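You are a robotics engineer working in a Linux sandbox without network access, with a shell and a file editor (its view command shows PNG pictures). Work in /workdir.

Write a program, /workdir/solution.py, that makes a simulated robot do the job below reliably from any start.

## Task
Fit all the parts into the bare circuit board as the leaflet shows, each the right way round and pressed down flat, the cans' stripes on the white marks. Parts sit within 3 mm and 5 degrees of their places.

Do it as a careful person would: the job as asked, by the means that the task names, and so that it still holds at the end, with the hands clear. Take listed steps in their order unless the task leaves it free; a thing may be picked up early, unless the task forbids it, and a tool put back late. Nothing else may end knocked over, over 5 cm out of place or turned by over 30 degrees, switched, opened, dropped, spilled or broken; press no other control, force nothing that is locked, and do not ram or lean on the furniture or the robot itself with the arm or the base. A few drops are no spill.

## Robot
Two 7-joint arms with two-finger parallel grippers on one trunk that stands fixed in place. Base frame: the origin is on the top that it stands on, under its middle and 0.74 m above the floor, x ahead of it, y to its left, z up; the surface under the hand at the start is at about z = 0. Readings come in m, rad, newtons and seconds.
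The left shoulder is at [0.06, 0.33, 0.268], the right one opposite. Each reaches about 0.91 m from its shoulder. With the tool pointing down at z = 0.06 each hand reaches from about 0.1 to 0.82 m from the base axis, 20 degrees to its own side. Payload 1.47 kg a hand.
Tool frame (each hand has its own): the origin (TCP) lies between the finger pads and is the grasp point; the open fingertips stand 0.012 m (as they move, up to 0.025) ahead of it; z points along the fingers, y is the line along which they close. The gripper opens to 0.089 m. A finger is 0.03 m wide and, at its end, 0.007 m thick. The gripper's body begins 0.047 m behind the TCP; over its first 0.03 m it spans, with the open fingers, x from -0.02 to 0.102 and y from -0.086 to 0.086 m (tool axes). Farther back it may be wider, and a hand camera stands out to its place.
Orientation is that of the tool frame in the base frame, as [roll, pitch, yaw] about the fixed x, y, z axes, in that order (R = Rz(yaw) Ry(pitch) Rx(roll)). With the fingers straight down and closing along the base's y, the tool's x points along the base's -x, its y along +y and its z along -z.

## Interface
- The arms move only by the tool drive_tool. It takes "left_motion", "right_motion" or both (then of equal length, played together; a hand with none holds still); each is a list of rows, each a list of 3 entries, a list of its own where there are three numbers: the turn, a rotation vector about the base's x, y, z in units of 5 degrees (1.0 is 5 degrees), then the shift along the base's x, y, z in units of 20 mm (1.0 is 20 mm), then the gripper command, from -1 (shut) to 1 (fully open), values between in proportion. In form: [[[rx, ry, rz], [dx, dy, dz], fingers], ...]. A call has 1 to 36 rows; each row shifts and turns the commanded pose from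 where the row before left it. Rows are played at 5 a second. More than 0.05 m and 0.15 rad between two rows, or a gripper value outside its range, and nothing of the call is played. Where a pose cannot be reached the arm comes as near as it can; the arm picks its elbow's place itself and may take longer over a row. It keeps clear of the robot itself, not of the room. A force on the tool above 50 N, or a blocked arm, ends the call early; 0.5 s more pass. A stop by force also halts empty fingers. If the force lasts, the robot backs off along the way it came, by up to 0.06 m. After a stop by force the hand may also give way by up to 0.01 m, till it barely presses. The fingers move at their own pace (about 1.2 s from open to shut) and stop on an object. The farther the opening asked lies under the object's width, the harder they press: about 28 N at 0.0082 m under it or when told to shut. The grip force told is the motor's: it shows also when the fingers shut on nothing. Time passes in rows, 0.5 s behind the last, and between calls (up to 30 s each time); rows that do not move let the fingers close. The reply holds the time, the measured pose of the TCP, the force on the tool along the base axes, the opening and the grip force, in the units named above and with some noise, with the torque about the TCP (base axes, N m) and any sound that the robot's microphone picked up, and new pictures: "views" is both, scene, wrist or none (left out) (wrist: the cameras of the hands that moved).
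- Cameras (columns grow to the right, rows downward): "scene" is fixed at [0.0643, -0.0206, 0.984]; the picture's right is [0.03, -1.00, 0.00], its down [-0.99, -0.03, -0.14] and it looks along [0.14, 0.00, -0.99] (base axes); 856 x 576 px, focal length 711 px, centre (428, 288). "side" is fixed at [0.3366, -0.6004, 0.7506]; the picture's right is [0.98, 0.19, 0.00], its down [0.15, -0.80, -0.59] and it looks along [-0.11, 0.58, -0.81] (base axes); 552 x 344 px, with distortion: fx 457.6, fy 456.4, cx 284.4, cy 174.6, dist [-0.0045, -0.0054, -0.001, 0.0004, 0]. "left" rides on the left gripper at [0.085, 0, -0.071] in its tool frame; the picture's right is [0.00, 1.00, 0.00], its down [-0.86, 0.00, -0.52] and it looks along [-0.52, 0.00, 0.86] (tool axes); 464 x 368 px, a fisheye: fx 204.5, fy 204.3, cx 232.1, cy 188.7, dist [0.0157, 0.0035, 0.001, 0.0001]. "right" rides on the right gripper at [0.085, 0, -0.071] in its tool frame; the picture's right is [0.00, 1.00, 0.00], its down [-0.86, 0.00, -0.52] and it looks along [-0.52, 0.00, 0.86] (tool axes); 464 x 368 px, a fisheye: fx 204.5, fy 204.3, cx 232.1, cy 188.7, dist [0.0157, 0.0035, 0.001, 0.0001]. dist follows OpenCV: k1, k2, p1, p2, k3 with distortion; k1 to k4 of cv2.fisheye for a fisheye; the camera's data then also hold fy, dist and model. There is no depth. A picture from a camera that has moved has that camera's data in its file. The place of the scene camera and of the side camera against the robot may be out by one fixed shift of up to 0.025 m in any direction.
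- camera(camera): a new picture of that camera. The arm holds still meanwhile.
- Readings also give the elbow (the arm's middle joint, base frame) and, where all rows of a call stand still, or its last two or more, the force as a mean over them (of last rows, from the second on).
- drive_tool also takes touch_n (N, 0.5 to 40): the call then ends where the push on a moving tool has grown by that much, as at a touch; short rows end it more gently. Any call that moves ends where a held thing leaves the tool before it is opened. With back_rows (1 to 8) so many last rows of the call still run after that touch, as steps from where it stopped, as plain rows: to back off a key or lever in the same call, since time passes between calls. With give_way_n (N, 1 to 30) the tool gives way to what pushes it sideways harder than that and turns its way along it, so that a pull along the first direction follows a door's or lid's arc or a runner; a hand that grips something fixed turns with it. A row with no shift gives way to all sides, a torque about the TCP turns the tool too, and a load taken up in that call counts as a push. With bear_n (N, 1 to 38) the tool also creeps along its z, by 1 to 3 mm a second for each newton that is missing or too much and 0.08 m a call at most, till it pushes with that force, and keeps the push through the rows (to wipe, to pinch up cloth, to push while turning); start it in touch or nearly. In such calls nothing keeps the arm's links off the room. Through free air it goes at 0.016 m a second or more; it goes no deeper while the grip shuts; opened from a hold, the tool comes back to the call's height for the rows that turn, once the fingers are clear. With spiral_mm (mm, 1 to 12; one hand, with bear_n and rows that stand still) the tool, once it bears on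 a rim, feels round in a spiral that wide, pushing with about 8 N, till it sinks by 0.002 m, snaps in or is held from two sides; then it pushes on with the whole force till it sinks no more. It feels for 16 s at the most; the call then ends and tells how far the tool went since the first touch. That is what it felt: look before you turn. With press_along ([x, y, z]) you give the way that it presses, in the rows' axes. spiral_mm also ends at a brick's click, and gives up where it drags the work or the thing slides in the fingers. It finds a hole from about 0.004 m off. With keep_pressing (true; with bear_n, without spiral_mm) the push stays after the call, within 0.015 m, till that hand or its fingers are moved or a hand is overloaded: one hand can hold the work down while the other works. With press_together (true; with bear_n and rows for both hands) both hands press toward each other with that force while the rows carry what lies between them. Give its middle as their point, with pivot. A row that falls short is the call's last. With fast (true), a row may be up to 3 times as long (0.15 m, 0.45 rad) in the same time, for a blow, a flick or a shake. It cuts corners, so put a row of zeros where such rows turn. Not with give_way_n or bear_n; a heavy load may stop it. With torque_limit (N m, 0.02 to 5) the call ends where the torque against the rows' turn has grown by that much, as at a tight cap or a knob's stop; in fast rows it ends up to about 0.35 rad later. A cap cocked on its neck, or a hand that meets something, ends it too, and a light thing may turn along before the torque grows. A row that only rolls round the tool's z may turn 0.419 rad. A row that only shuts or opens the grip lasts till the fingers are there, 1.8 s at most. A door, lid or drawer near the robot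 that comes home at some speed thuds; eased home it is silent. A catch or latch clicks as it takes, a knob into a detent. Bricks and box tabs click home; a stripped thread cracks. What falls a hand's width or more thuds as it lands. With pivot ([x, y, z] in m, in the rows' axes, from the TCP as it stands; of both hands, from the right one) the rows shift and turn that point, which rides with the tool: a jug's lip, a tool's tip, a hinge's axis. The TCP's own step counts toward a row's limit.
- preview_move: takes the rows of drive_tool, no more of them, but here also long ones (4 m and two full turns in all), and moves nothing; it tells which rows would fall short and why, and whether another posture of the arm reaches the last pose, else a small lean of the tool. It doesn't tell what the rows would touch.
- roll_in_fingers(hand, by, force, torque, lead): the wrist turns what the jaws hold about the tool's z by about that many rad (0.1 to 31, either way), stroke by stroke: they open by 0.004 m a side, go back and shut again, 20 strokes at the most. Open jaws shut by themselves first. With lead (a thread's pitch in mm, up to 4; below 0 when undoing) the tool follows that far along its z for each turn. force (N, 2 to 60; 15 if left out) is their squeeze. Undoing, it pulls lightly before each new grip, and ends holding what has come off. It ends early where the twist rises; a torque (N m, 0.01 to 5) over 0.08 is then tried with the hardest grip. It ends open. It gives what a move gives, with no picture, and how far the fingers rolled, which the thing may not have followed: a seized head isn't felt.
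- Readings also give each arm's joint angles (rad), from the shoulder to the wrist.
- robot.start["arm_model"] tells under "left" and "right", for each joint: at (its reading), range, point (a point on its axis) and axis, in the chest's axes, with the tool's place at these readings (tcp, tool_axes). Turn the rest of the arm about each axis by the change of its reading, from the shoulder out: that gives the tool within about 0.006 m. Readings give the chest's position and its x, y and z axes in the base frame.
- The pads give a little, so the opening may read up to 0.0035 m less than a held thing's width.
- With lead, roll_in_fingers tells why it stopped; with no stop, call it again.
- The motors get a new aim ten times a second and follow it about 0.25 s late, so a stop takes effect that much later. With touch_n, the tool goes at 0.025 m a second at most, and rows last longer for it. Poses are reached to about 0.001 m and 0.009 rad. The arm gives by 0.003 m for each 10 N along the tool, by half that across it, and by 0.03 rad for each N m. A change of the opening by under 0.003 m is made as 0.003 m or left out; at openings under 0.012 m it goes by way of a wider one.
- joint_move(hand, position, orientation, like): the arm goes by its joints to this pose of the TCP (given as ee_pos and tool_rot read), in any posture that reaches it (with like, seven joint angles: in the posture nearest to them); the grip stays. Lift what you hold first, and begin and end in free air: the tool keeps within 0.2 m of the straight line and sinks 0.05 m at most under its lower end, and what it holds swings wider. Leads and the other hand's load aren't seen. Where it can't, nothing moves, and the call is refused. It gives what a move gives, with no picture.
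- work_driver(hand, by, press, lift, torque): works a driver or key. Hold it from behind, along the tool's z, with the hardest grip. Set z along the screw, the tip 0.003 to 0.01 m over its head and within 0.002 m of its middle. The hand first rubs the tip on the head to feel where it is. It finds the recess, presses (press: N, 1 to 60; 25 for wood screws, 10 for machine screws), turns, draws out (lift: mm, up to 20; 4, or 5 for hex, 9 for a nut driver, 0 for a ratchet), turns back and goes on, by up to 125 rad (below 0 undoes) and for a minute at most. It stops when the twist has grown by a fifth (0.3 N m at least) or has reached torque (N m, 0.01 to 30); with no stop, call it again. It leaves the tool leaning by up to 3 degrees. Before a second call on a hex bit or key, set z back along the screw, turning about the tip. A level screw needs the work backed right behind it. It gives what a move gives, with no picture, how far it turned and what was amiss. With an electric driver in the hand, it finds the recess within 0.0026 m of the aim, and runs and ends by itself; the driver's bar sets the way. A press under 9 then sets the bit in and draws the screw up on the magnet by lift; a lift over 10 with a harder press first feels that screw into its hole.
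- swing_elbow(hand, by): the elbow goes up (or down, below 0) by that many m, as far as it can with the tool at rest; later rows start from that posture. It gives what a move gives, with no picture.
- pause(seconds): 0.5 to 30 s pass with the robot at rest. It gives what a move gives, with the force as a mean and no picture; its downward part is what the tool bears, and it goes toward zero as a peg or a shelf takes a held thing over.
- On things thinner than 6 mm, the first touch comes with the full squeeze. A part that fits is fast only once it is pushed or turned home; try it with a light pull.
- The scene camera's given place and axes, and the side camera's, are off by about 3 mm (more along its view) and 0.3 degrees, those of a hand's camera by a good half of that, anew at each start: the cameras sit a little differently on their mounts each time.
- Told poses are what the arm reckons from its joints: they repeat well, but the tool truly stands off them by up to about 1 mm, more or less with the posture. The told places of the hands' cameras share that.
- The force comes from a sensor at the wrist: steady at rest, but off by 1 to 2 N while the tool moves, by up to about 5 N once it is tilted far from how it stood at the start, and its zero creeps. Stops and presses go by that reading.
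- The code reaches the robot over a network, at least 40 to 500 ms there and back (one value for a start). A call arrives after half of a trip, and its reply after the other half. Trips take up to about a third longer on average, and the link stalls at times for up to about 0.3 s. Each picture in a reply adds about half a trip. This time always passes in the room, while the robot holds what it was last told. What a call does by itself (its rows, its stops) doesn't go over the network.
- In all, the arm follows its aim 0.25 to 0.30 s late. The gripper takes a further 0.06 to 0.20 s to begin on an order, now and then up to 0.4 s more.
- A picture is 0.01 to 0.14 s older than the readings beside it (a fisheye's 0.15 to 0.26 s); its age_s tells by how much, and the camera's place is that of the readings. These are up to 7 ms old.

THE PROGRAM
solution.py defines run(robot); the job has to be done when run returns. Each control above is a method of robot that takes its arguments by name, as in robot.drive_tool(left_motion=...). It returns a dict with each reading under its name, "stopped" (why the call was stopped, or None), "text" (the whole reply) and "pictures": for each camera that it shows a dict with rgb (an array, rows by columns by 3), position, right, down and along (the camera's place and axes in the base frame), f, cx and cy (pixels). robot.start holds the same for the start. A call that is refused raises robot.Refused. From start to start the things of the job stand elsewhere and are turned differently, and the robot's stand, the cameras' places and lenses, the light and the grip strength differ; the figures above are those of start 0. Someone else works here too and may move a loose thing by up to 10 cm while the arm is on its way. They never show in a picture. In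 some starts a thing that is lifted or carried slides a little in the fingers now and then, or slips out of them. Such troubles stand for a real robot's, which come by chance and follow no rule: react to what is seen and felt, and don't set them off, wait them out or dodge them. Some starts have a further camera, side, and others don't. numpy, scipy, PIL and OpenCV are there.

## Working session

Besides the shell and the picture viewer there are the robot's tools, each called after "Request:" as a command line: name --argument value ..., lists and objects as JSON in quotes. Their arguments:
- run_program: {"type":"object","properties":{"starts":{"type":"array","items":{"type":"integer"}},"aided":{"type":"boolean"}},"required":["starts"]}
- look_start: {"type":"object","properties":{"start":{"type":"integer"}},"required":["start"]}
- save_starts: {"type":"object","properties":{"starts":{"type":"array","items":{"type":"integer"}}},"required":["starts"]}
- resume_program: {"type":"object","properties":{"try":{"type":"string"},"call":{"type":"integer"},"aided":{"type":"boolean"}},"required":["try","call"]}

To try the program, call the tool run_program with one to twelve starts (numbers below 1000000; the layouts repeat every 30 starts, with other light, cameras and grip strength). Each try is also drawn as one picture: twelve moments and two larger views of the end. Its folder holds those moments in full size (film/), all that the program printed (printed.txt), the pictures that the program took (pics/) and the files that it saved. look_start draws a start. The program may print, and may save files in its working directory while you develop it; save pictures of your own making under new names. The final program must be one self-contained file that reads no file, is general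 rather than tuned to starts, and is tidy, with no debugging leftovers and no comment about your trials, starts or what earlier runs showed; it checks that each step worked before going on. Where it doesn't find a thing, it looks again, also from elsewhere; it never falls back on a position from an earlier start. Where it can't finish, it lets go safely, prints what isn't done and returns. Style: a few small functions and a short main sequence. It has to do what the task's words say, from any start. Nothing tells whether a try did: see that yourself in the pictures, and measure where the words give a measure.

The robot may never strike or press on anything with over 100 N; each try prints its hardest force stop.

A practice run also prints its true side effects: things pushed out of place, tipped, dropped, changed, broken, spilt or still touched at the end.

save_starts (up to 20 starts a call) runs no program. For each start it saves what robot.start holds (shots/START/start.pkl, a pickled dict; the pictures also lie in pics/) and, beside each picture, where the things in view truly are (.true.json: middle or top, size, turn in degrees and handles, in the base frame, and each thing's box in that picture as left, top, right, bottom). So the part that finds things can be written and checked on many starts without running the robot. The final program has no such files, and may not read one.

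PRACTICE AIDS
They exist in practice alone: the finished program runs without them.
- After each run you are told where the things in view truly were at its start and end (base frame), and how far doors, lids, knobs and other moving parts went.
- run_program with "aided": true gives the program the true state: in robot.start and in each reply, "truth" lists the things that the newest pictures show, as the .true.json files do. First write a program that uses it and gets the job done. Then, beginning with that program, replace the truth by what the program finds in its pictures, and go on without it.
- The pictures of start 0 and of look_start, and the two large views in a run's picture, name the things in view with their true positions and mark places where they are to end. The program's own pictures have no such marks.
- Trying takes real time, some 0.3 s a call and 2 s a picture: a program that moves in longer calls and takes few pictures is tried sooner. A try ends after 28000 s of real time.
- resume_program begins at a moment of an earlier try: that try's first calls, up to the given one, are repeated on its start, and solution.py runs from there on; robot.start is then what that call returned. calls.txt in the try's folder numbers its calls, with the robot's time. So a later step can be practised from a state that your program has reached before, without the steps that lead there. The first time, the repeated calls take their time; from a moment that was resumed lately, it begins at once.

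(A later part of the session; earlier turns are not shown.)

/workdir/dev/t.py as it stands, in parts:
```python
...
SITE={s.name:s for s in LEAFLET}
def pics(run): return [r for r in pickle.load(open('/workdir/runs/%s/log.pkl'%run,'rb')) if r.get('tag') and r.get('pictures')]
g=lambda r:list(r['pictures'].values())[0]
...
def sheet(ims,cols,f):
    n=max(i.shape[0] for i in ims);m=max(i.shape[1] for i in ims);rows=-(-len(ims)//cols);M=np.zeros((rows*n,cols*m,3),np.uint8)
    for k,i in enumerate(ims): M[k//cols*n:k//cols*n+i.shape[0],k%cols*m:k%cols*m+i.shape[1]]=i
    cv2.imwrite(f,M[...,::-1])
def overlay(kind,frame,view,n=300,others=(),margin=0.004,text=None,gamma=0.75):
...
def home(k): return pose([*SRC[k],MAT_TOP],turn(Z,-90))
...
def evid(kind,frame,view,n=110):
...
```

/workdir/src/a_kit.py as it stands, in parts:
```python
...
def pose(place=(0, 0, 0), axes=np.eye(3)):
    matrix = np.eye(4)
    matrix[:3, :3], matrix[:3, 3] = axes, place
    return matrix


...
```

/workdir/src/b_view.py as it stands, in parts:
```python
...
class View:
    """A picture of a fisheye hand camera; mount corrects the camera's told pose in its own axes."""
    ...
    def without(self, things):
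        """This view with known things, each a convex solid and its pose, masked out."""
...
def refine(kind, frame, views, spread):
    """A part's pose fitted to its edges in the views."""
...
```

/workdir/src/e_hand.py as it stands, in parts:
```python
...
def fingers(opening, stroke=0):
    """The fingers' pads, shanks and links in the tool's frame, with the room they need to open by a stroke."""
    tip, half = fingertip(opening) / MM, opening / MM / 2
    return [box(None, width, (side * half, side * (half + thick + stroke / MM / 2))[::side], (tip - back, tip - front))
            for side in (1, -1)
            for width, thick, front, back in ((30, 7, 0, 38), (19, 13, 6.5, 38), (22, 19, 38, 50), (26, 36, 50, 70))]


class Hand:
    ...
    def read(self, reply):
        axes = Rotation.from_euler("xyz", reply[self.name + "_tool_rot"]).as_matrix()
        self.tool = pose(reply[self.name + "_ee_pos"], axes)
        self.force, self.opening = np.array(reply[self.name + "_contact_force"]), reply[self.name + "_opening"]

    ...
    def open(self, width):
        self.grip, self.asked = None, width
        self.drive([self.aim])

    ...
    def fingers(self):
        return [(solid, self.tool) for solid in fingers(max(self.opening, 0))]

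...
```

Request:
run_program --starts '[1,2]' --aided true

```text
start 1: the program ran to its end; ended at 1625 s after 1125 calls; force stops 1, the hardest at 50 N; side effects: none; picture: runs/018_start1/film.png
truly, at the start (base frame, m): round buzzer middle [0.198, 0.163, 0.016], turned -90.0 degrees; blue relay middle [0.198, -0.223, 0.019], turned -90.0 degrees; green terminal connector middle [0.198, 0.287, 0.02], turned -90.0 degrees; small transformer middle [0.198, 0.225, 0.02], turned -90.0 degrees; red film capacitor middle [0.198, -0.285, 0.021], turned -90.0 degrees; red film capacitor middle [0.198, -0.347, 0.021], turned -90.0 degrees; orange blade fuse middle [0.26, 0.287, 0.017], turned -90.0 degrees; orange blade fuse middle [0.26, 0.225, 0.017], turned -90.0 degrees; black can capacitor middle [0.322, 0.287, 0.024], turned -90.0 degrees; black can capacitor middle [0.322, 0.225, 0.024], turned -90.0 degrees; black can capacitor middle [0.26, 0.163, 0.024], turned -90.0 degrees; green control card middle [0.259, -0.223, 0.025], turned -90.0 degrees; heat sink middle [0.323, -0.232, 0.03], turned -90.0 degrees; heat sink middle [0.323, -0.338, 0.03], turned -90.0 degrees; copper ring inductor middle [0.26, -0.291, 0.03], turned -90.0 degrees; brown can capacitor middle [0.26, -0.347, 0.031], turned -90.0 degrees
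truly, at the end (base frame, m): round buzzer middle [0.217, -0.004, 0.022], turned -90.0 degrees; blue relay middle [0.207, -0.112, 0.025], turned -90.0 degrees; green terminal connector middle [0.184, 0.286, 0.02], turned -91.0 degrees; small transformer middle [0.207, 0.023, 0.026], turned -90.0 degrees; red film capacitor middle [0.226, -0.076, 0.027], turned 90.0 degrees; red film capacitor middle [0.203, -0.076, 0.029], turned -90.0 degrees; orange blade fuse middle [0.253, 0.055, 0.032], turned -90.0 degrees; orange blade fuse middle [0.279, 0.055, 0.034], turned -90.0 degrees; black can capacitor middle [0.237, 0.022, 0.03], turned -90.0 degrees; black can capacitor middle [0.305, 0.234, 0.022], turned -122.0 degrees; black can capacitor middle [0.287, 0.021, 0.036], turned -90.0 degrees; green control card middle [0.259, -0.223, 0.025], turned -90.0 degrees; heat sink middle [0.288, -0.026, 0.037], turned -90.0 degrees; heat sink middle [0.322, -0.338, 0.03], turned -90.0 degrees; copper ring inductor middle [0.249, -0.114, 0.036], turned -90.0 degrees; brown can capacitor middle [0.26, -0.347, 0.031], turned -90.0 degrees
J1: the pins did not find their holes
J1: the pins did not find their holes
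J1: the part faces another way than it seemed to
C5: the part faces another way than it seemed to
F1: the part did not go home
F1: lost
F1: lost
F2: the part did not go home
F2: lost
F2: lost
C1: the part did not go home
C1: lost
C1: lost
C2: the pins did not find their holes
C2: the part no longer stands where it was
C2: lost
U1: the part no longer stands where it was
U1: lost
U1: lost
Q2: the part faces another way than it seemed to
Q2: the pins did not find their holes
Q2: the pins did not find their holes
C4: the part faces another way than it seemed to
C4: the part faces another way than it seemed to
C4: the part faces another way than it seemed to
Not fitted: terminal J1, fuse F1, fuse F2, black can C1, black can C2, control card U1, heat sink Q2, brown can C4
J1:26 C6:5stuck F1:2stuck F2:2stuck C1:2stuck C2:13 U1:0 Q2:26 C4:0 cpu 35

start 2: the program ran to its end; ended at 1025 s after 684 calls; force stops 0; side effects: none; picture: runs/018_start2/film.png
truly, at the start (base frame, m): round buzzer middle [0.198, 0.163, 0.016], turned -90.0 degrees; blue relay middle [0.198, -0.223, 0.019], turned -90.0 degrees; green terminal connector middle [0.198, 0.287, 0.02], turned -90.0 degrees; small transformer middle [0.198, 0.225, 0.02], turned -90.0 degrees; red film capacitor middle [0.198, -0.285, 0.021], turned -90.0 degrees; red film capacitor middle [0.198, -0.347, 0.021], turned -90.0 degrees; orange blade fuse middle [0.26, 0.287, 0.017], turned -90.0 degrees; orange blade fuse middle [0.26, 0.225, 0.017], turned -90.0 degrees; black can capacitor middle [0.322, 0.287, 0.024], turned -90.0 degrees; black can capacitor middle [0.322, 0.225, 0.024], turned -90.0 degrees; black can capacitor middle [0.26, 0.163, 0.024], turned -90.0 degrees; green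 control card middle [0.259, -0.223, 0.025], turned -90.0 degrees; heat sink middle [0.323, -0.232, 0.03], turned -90.0 degrees; heat sink middle [0.323, -0.338, 0.03], turned -90.0 degrees; copper ring inductor middle [0.26, -0.291, 0.03], turned -90.0 degrees; brown can capacitor middle [0.26, -0.347, 0.031], turned -90.0 degrees
truly, at the end (base frame, m): round buzzer middle [0.198, 0.163, 0.016], turned -90.0 degrees; blue relay middle [0.207, -0.112, 0.025], turned -90.0 degrees; green terminal connector middle [0.207, 0.054, 0.027], turned -90.0 degrees; small transformer middle [0.207, 0.021, 0.027], turned -90.0 degrees; red film capacitor middle [0.226, -0.076, 0.027], turned -90.0 degrees; red film capacitor middle [0.203, -0.076, 0.028], turned -90.0 degrees; orange blade fuse middle [0.253, 0.054, 0.032], turned -90.0 degrees; orange blade fuse middle [0.279, 0.054, 0.033], turned -90.0 degrees; black can capacitor middle [0.237, 0.022, 0.031], turned -90.0 degrees; black can capacitor middle [0.261, 0.022, 0.03], turned -90.0 degrees; black can capacitor middle [0.285, 0.022, 0.03], turned -90.0 degrees; green control card middle [0.259, -0.223, 0.025], turned -90.0 degrees; heat sink middle [0.323, -0.233, 0.03], turned -91.0 degrees; heat sink middle [0.29, -0.094, 0.037], turned -90.0 degrees; copper ring inductor middle [0.249, -0.114, 0.036], turned -90.0 degrees; brown can capacitor middle [0.26, -0.347, 0.031], turned -90.0 degrees
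BZ: the part faces another way than it seemed to
BZ: the part faces another way than it seemed to
BZ: the part faces another way than it seemed to
J1: the part faces another way than it seemed to
J1: the part faces another way than it seemed to
F1: the part did not go home
F1: lost
F1: lost
F2: the part faces another way than it seemed to
F2: the part faces another way than it seemed to
U1: the part no longer stands where it was
U1: lost
U1: lost
Q1: the part faces another way than it seemed to
Q1: the pins did not find their holes
Q1: the part faces another way than it seemed to
C4: the part faces another way than it seemed to
C4: the part faces another way than it seemed to
C4: the part faces another way than it seemed to
Not fitted: buzzer BZ, fuse F1, control card U1, heat sink Q1, brown can C4
BZ:0 C5:3stuck C6:2 F1:2stuck F2:2stuck U1:0 Q1:13 C4:0 cpu 36
```

```bash
cd /workdir && wc -l src/*; grep -v "choose\|survey" runs/018_start2/trace.txt | cut -c1-210 | awk '/missed/{m++; if(m>2) next} /=====/{m=0} {print}' | head -120
```

```text
  220 src/a_kit.py
  160 src/b_view.py
   89 src/c_board.py
   80 src/d_find.py
  134 src/e_hand.py
   78 src/f_bench.py
   91 src/g_grip.py
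   94 src/h_insert.py
   33 src/j_job.py
  979 total
[  30] cal right [243.6 -31.4  19.5][-0.1  0.1 -0. ] [-0.7 -0.9 -2.2] [-1.4  1.3  0.9]
[  86] cal left [245.1 -30.4  20.4][0.  0.1 0.1] [ 0.3  0.6 -4.2] [-0.5  0.   1.2]
[ 108] ===== K1 call 68
[ 127] confirm [ 198. -223.   14.][0. 0. 0.] -> [ 198.  -223.2   14. ][-0.   0.   0.4]
[ 136] closed 15.400000000000002 15.7 [0.5 0.5 0.6][ 0.  -0.1  0.1] [-0.1 -0.2 -0.5]
[ 154] press seated [-0.6  0.6 -0.4][-0.6 -0.2  0. ] path 9.8/0 7.9/-0 6.9/3 5.9/6 5.4/10 5.0/12 4.9/16 3.7/19 3.5/22 3.2/25 2.7/28 -0.4/25
[ 158] ===== BZ call 95
[ 170] confirm [198. 163.  14.][0. 0. 0.] -> [196.  161.3  14. ][ -0.   -0.  119.4]
[ 170] TROUBLE the part faces another way than it seemed to ['_run_code', '<module>', 'run', 'run', 'fit', 'take_standing']
[ 185] confirm [196.  161.3  14. ][ -0.   -0.  119.4] -> [196.3 161.8  14. ][  0.    0.  -29.5]
[ 185] TROUBLE the part faces another way than it seemed to ['_run_code', '<module>', 'run', 'run', 'fit', 'take_standing']
[ 199] confirm [196.3 161.8  14. ][  0.    0.  -29.5] -> [196.4 161.6  14. ][-0. -0. -0.]
[ 199] TROUBLE the part faces another way than it seemed to ['_run_code', '<module>', 'run', 'run', 'fit', 'take_standing']
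[ 202] ===== T2 call 116
[ 211] confirm [198. 225.  14.][0. 0. 0.] -> [196.5 223.6  14. ][-0.   0.  -0.2]
[ 220] closed 19.0 19.3 [-0.2  0.7  0.6][ 0.1 -0.  -0.2] [0.1 2.3 0.1]
[ 232] press seated [-0.3  1.2  1.4][ 0.  -0.1 -0.2] path 10.5/0 8.7/-0 6.6/2 4.5/5 3.2/6 1.4/6
[ 236] ===== J1 call 137
[ 242] confirm [198. 287.  14.][0. 0. 0.] -> [196.5 285.8  14. ][  -0.    -0.  -179.8]
[ 242] TROUBLE the part faces another way than it seemed to ['_run_code', '<module>', 'run', 'run', 'fit', 'take_standing']
[ 248] confirm [196.5 285.8  14. ][  -0.    -0.  -179.8] -> [196.4 285.9  14. ][-0.   0.  -0.4]
[ 248] TROUBLE the part faces another way than it seemed to ['_run_code', '<module>', 'run', 'run', 'fit', 'take_standing']
[ 254] confirm [196.4 285.9  14. ][-0.   0.  -0.4] -> [196.6 285.7  14. ][-0.   0.  -0.2]
[ 263] closed 16.000000000000004 16.0 [-0.2  0.7  0.2][ 0.  -0.  -0.1] [0. 1. 0.]
[ 275] press seated [-0.3  1.5  1.1][-0.2 -0.4  0.1] path 10.1/-0 8.0/-0 6.2/1 4.6/5 3.7/7 1.2/6
[ 279] ===== C5 call 170
[ 304] confirm [ 198. -285.   14.][0. 0. 0.] -> [ 196.5 -285.6   14. ][ 0.  -0.   4.6]
[ 312] closed 25.600000000000005 26.3 [ 0.6 -0.3  0.5][ 0.1  0.1 -0.1] [-0.3  1.5 -0.2]
[ 326] press missed [ 1.  -1.2  6.1][-0.1  0.   0. ] path 9.9/-0 7.8/-0 6.2/2 6.2/6 6.1/9 6.1/14 6.1/20
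[ 343] press stuck [-1.2  0.5 -5.3][ 0.1  0.  -0.1] path 7.5/7 7.3/6 6.2/7 6.0/11 5.9/15 5.9/18 5.9/23 5.8/29 5.8/32 5.7/35 5.0/37 3.0/37 -5.3/27
[ 361] press seated [ 0.8 -1.6 -0.4][ 0.1  0.1 -0. ] path 10.0/-0 7.8/-0 5.9/-1 3.6/-0 2.2/3 2.1/6 2.0/12 1.5/14 1.2/16 -0.5/17
[ 362] ===== C6 call 225
[ 368] confirm [ 198. -347.   14.][0. 0. 0.] -> [ 196.1 -347.4   14. ][ 0.  -0.   2.8]
[ 377] closed 25.600000000000005 26.3 [ 0.4 -0.3  0.3][ 0.2 -0.1 -0.1] [ 0.4 -0.6  0. ]
[ 390] press missed [ 0.9 -1.5  7.2][ 0.1  0.4 -0.2] path 10.3/0 8.0/0 7.3/3 7.3/7 7.4/12 7.2/18
[ 399] press seated [-1.6  0.5  2.2][-0.2  0.   0.2] path 8.3/5 7.4/3 6.7/7 5.4/9 4.4/11 2.2/10
[ 403] ===== F1 call 255
[ 420] confirm [260. 225.  14.][0. 0. 0.] -> [258.2 223.5  14. ][0.  0.  1.6]
[ 430] closed 19.0 19.3 [ 0.2  1.  -0.4][ 0.1 -0.1 -0.2] [ 0.4  0.3 -0.2]
[ 449] press stuck [ 0.8  1.1 -2. ][ 0.1 -0.2 -0. ] path 9.5/-0 8.2/2 6.8/5 6.3/8 6.1/13 5.5/17 5.4/19 4.0/21 3.0/23 1.6/25 0.3/27 -0.8/29 -1.9/30
[ 465] press missed [0.5 1.9 1.9][ 0.1 -0.2 -0.1] path 10.3/0 7.5/0 5.4/0 3.2/0 1.9/2 1.8/6 1.6/13 1.4/16
[ 466] TROUBLE the part did not go home ['_run_code', '<module>', 'run', 'run', 'fit', 'insert']
[ 468] TROUBLE lost ['_run_module_as_main', '_run_code', '<module>', 'run', 'run', 'fit']
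[ 470] TROUBLE lost ['_run_module_as_main', '_run_code', '<module>', 'run', 'run', 'fit']
[ 472] ===== F2 call 303
[ 485] confirm [260. 287.  14.][0. 0. 0.] -> [258.9 285.2  14. ][ -0.   0. 179.]
[ 485] TROUBLE the part faces another way than it seemed to ['_run_code', '<module>', 'run', 'run', 'fit', 'take_standing']
[ 491] confirm [258.9 285.2  14. ][ -0.   0. 179.] -> [259.1 284.8  14. ][-0.  -0.   0.2]
[ 491] TROUBLE the part faces another way than it seemed to ['_run_code', '<module>', 'run', 'run', 'fit', 'take_standing']
[ 498] confirm [259.1 284.8  14. ][-0.  -0.   0.2] -> [258.7 285.1  14. ][-0.  -0.   0.3]
[ 506] closed 19.0 19.3 [0.3 0.7 0.3][0.1 0.  0.3] [ 0.4  0.9 -0.1]
[ 523] press stuck [ 0.4  1.3 -1.9][ 0.1 -0.2 -0.2] path 9.6/-0 8.3/2 7.1/6 6.6/9 6.3/16 6.2/21 4.3/21 4.0/24 2.1/24 0.4/26 -1.9/24
[ 539] press missed [0.2 0.8 1.1][ 0.2 -0.2  0.1] path 10.0/-0 7.9/0 5.5/-0 3.2/-0 1.2/0 0.9/8 0.9/12 0.7/17
[ 541] ===== C1 call 354
[ 552] confirm [260. 163.  14.][0. 0. 0.] -> [258.7 161.7  14. ][-0.   0.   0.2]
[ 560] closed 16.0 16.0 [ 0.1 -0.2  0.5][ 0.1 -0.1 -0. ] [ 0.4  0.7 -0.1]
[ 564] roll [ 0.3 -0.  -0.7][-0.  -0.   5.8] [(-90.0, [0.285, 0.02, 0.06])]
[ 577] press seated [0.4 0.8 0.8][0.4 0.  0.3] path 10.1/0 8.5/0 8.3/8 6.7/7 6.2/10 6.2/16 5.6/21 0.7/11
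[ 581] ===== C2 call 380
[ 587] confirm [322. 225.  14.][0. 0. 0.] -> [320.3 223.5  14. ][-0.   0.  -0.1]
[ 595] closed 16.0 16.0 [0.6 0.4 0.3][ 0.1  0.1 -0. ] [0.3 0.8 0.3]
[ 600] roll [ 0.3  0.1 -0.5][ 0.  -0.  10.4] [(-90.0, [0.261, 0.021, 0.059])]
[ 614] press seated [ 0.2  1.1 -0.9][ 0.3  0.2 -0.4] path 9.7/0 7.9/4 7.9/7 7.1/10 6.8/13 6.7/19 6.7/25 6.1/28 -0.4/13
[ 618] ===== C3 call 407
[ 628] confirm [322. 287.  14.][0. 0. 0.] -> [322.7 286.3  14. ][-0.   0.  -1.4]
[ 636] closed 16.0 16.0 [0.5 0.3 0.6][-0.1  0.   0.1] [-0.2 -0.3 -0.6]
[ 642] roll [ 0.2 -0.1 -1. ][0. 0. 3.] [(-89.0, [0.237, 0.021, 0.061])]
[ 654] press seated [1.1 0.8 0.9][-0.6  0.2 -0.1] path 9.8/-0 7.8/-1 6.7/2 5.4/6 4.6/10 3.0/10 0.9/8
[ 657] ===== U1 call 433
[ 664] confirm [ 260. -223.   14.][0. 0. 0.] -> False
[ 664] TROUBLE the part no longer stands where it was ['_run_code', '<module>', 'run', 'run', 'fit', 'take_standing']
[ 667] TROUBLE lost ['_run_module_as_main', '_run_code', '<module>', 'run', 'run', 'fit']
[ 669] TROUBLE lost ['_run_module_as_main', '_run_code', '<module>', 'run', 'run', 'fit']
[ 671] ===== Q1 call 443
[ 677] confirm [ 322. -232.   14.][0. 0. 0.] -> [ 327.6 -232.6   14. ][  -0.    -0.  -173.7]
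[ 677] TROUBLE the part faces another way than it seemed to ['_run_code', '<module>', 'run', 'run', 'fit', 'take_standing']
[ 684] confirm [ 327.6 -232.6   14. ][  -0.    -0.  -173.7] -> [ 329.5 -233.2   14. ][  -0.    -0.  -171.9]
[ 692] closed 56.00000000000001 57.1 [0.1 0.8 0.3][ 0.4  0.1 -0. ] [-0.8  3.1  0.9]
[ 711] press missed [ 0.4 -1.6  5.7][-0.1  0.  -0.2] path 9.5/0 7.5/0 6.0/2 6.0/9 6.0/8 5.9/15 5.6/19
[ 720] press missed [-0.8 -2.   5.4][-0.1  0.  -0.2] path 6.2/0 5.7/4 5.6/11 5.6/11 5.5/18
[ 816] TROUBLE the pins did not find their holes ['_run_code', '<module>', 'run', 'run', 'fit', 'insert']
[ 827] STOPPED 572 stopped in row 6 (left hand): the force on the tool changed by as much as was asked; the commanded pose now lies on the row's line, as far along as th
[ 836] confirm [ 329.5 -233.2   14. ][  -0.    -0.  -171.9] -> [ 323.4 -233.4   14. ][ 0.  -0.   1.1]
[ 836] TROUBLE the part faces another way than it seemed to ['_run_code', '<module>', 'run', 'run', 'fit', 'take_standing']
[ 840] ===== Q2 call 582
[ 858] confirm [ 322. -338.   14.][0. 0. 0.] -> [ 321.8 -338.9   14. ][ 0.  0. -0.]
[ 867] closed 56.00000000000001 56.0 [0.4 0.7 0.1][ 0.  -0.2  0. ] [ 0.5 -0.2 -0.1]
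[ 882] press seated [ 2.2  1.1 -0.3][ 0.3 -0.6  0. ] path 9.3/0 7.9/2 6.5/4 5.9/8 5.5/13 4.3/16 3.6/21 2.5/24 -0.3/20
[ 886] ===== C4 call 608
[ 908] confirm [ 260. -347.   14.][0. 0. 0.] -> [ 259.  -347.2   14. ][  0.   -0.  -38.7]
[ 908] TROUBLE the part faces another way than it seemed to ['_run_code', '<module>', 'run', 'run', 'fit', 'take_standing']
[ 926] confirm [ 259.  -347.2   14. ][  0.   -0.  -38.7] -> [ 259.9 -347.5   14. ][0.  0.  2.9]
[ 926] TROUBLE the part faces another way than it seemed to ['_run_code', '<module>', 'run', 'run', 'fit', 'take_standing']
[ 942] confirm [ 259.9 -347.5   14. ][0.  0.  2.9] -> [ 259.4 -347.4   14. ][  0.   -0.  -50.3]
[ 942] TROUBLE the part faces another way than it seemed to ['_run_code', '<module>', 'run', 'run', 'fit', 'take_standing']
[ 945] ===== L1 call 631
[ 949] confirm [ 260. -291.   14.][0. 0. 0.] -> [ 260.1 -291.7   14. ][-0.  -0.   0.6]
[ 957] closed 14.400000000000007 14.8 [-0.  -0.1 -0.6][-0.1 -0.  -0.1] [ 0.3  0.5 -0.7]
[ 976] press seated [-0.   0.5 -1.8][-0.1 -0.2 -0.1] path 9.0/0 6.7/-0 5.8/2 4.9/5 4.4/8 4.1/12 3.9/15 3.0/16 2.5/19 2.2/23 1.8/25 -1.8/24
[ 980] ===== T1 call 658
[ 991] confirm [322. 160.  14.][0. 0. 0.] -> [322.6 159.7  14. ][ 0.  -0.   0.1]
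[1000] closed 42.0 42.0 [ 0.4  0.  -0.1][-0.1 -0.1 -0.1] [ 0.2 -0.2 -0.8]
[1016] press seated [ 0.8  0.5 -0.5][-0.2 -0.2 -0.1] path 9.7/0 6.9/-0 6.0/3 5.3/6 4.7/9 4.1/14 3.4/15 2.9/18 2.3/22 -0.5/20
```

```bash
cd /workdir && cat >> dev/t.py <<'E'
def view_of(r):
    return View(g(r),r['mount']).without([(s,r['tool']) for s in fingers(max(r['opening'],0))])
E
cat > dev/v16.py <<'E'
exec(open('dev/t.py').read())
ims=[]
for run in('018_start2',):
  seen=set()
  for r in pics(run):
    k,c=r['tag']
    if c=='take_standing' and k not in seen and k not in('F2','C2','C3','C6','T1'):
        seen.add(k);v=view_of(r);kind=SITE[k].kind
        F=refine(kind,pose((r['board'][:3,3]-[.245,-.03,.0196])*[1,1,0])@home(k),[v],[1,1,.01,.01,.01,3])
        ims.append(np.hstack([overlay(kind,F,v,260)[::-1,::-1],evid(kind,F,v,130)]))
sheet(ims,4,'v/a.png')
E
python3 dev/v16.py;  grep "cal\|press s\|====" runs/018_start1/trace.txt | cut -c1-170 | head -60
```

```text
[  32] cal right [245.5 -31.5  19.5][-0.  0. -0.] [-0.6 -0.1 -0.7] [-0.8  1.3  0.8]
[  91] cal left [245.5 -29.3  20. ][ 0.  -0.1  0.3] [ 0.5  0.9 -0.5] [-4.1  1.9 -1.4]
[ 115] ===== K1 call 68
[ 161] press seated [-0.7 -0.2  0.2][-0.1 -0.2 -0.1] path 9.6/-0 7.5/0 6.1/3 5.4/6 4.9/10 4.3/12 3.7/15 3.0/18 2.6/22 0.2/22
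[ 165] ===== BZ call 93
[ 199] press seated [0.3 0.5 1.1][ 0.3 -0.  -0.1] path 10.1/-0 7.6/-0 6.3/2 5.0/5 3.6/8 1.4/6
[ 203] ===== T2 call 115
[ 237] press seated [0.6 1.2 0.9][ 0.1 -0.2 -0.1] path 9.6/0 8.2/1 5.9/3 4.8/5 2.4/5 0.9/6
[ 241] ===== J1 call 136
[ 547] ===== C5 call 389
[ 610] press seated [ 0.9  0.1 -0.3][-0.1  0.1  0.1] path 10.0/-0 7.7/-0 6.7/3 4.9/6 4.9/9 4.7/16 3.0/15 2.8/18 -0.3/15
[ 614] ===== C6 call 423
[ 688] press stuck [-0.8  0.6  1.7][-0.8 -0.1  0.1] path 7.7/0 6.6/3 5.8/6 5.4/9 4.8/13 3.9/15 3.4/17 3.0/22 2.5/25 1.8/30 1.7/32 1.7/37 1.7/42 1.7/44
[ 708] ===== F1 call 492
[ 757] press stuck [ 0.4  1.6 -1.7][ 0.1 -0.   0.1] path 9.4/0 7.7/1 6.6/5 5.8/9 5.5/11 5.2/15 4.0/17 3.7/20 2.8/24 1.6/26 0.6/28 -0.2/30 -1.5/31 -1.6/37
[ 783] ===== F2 call 541
[ 823] press stuck [ 0.6  1.3 -1.6][0.3 0.  0. ] path 9.7/-0 8.0/1 6.6/6 6.1/9 5.5/14 4.9/17 4.2/20 3.5/22 2.4/24 0.8/26 -1.6/0
[ 848] ===== C1 call 586
[ 895] press stuck [ 0.5  1.5 -6.8][ 0.  -0.1 -0.1] path 10.2/-1 8.0/0 8.0/8 6.6/6 6.5/14 6.5/19 6.4/23 6.0/28 5.0/29 3.2/31 -0.3/26 -0.3/32 -3.6/28 -3.7/34 -6.8/29
[ 918] ===== C2 call 635
[1070] ===== C3 call 759
[1109] press seated [0.  0.5 0.2][-0.1 -0.2  0.1] path 9.9/0 7.8/1 6.2/3 5.2/7 4.0/10 3.0/13 0.2/9
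[1113] ===== U1 call 785
[1128] ===== Q1 call 795
[1164] press seated [ 0.4 -0.9  1. ][ 0.9 -0.1  0.1] path 9.8/0 8.0/0 6.5/4 5.9/7 5.6/11 5.0/14 3.7/15 3.2/20 1.3/19 1.2/25 1.0/30
[1168] ===== Q2 call 821
[1483] ===== C4 call 1053
[1547] ===== L1 call 1076
[1579] press seated [ 0.4  0.4 -0. ][-0.1 -0.1 -0. ] path 10.0/-0 7.7/-0 6.9/2 6.0/6 5.6/9 5.3/12 4.4/13 4.2/17 3.6/20 3.1/23 -0.0/21
[1583] ===== T1 call 1102
[1617] press seated [-0.4  0.2  1.5][-0.1 -0.2  0.1] path 9.7/-0 7.3/0 6.3/1 4.9/5 3.9/8 3.3/11 1.6/10
```

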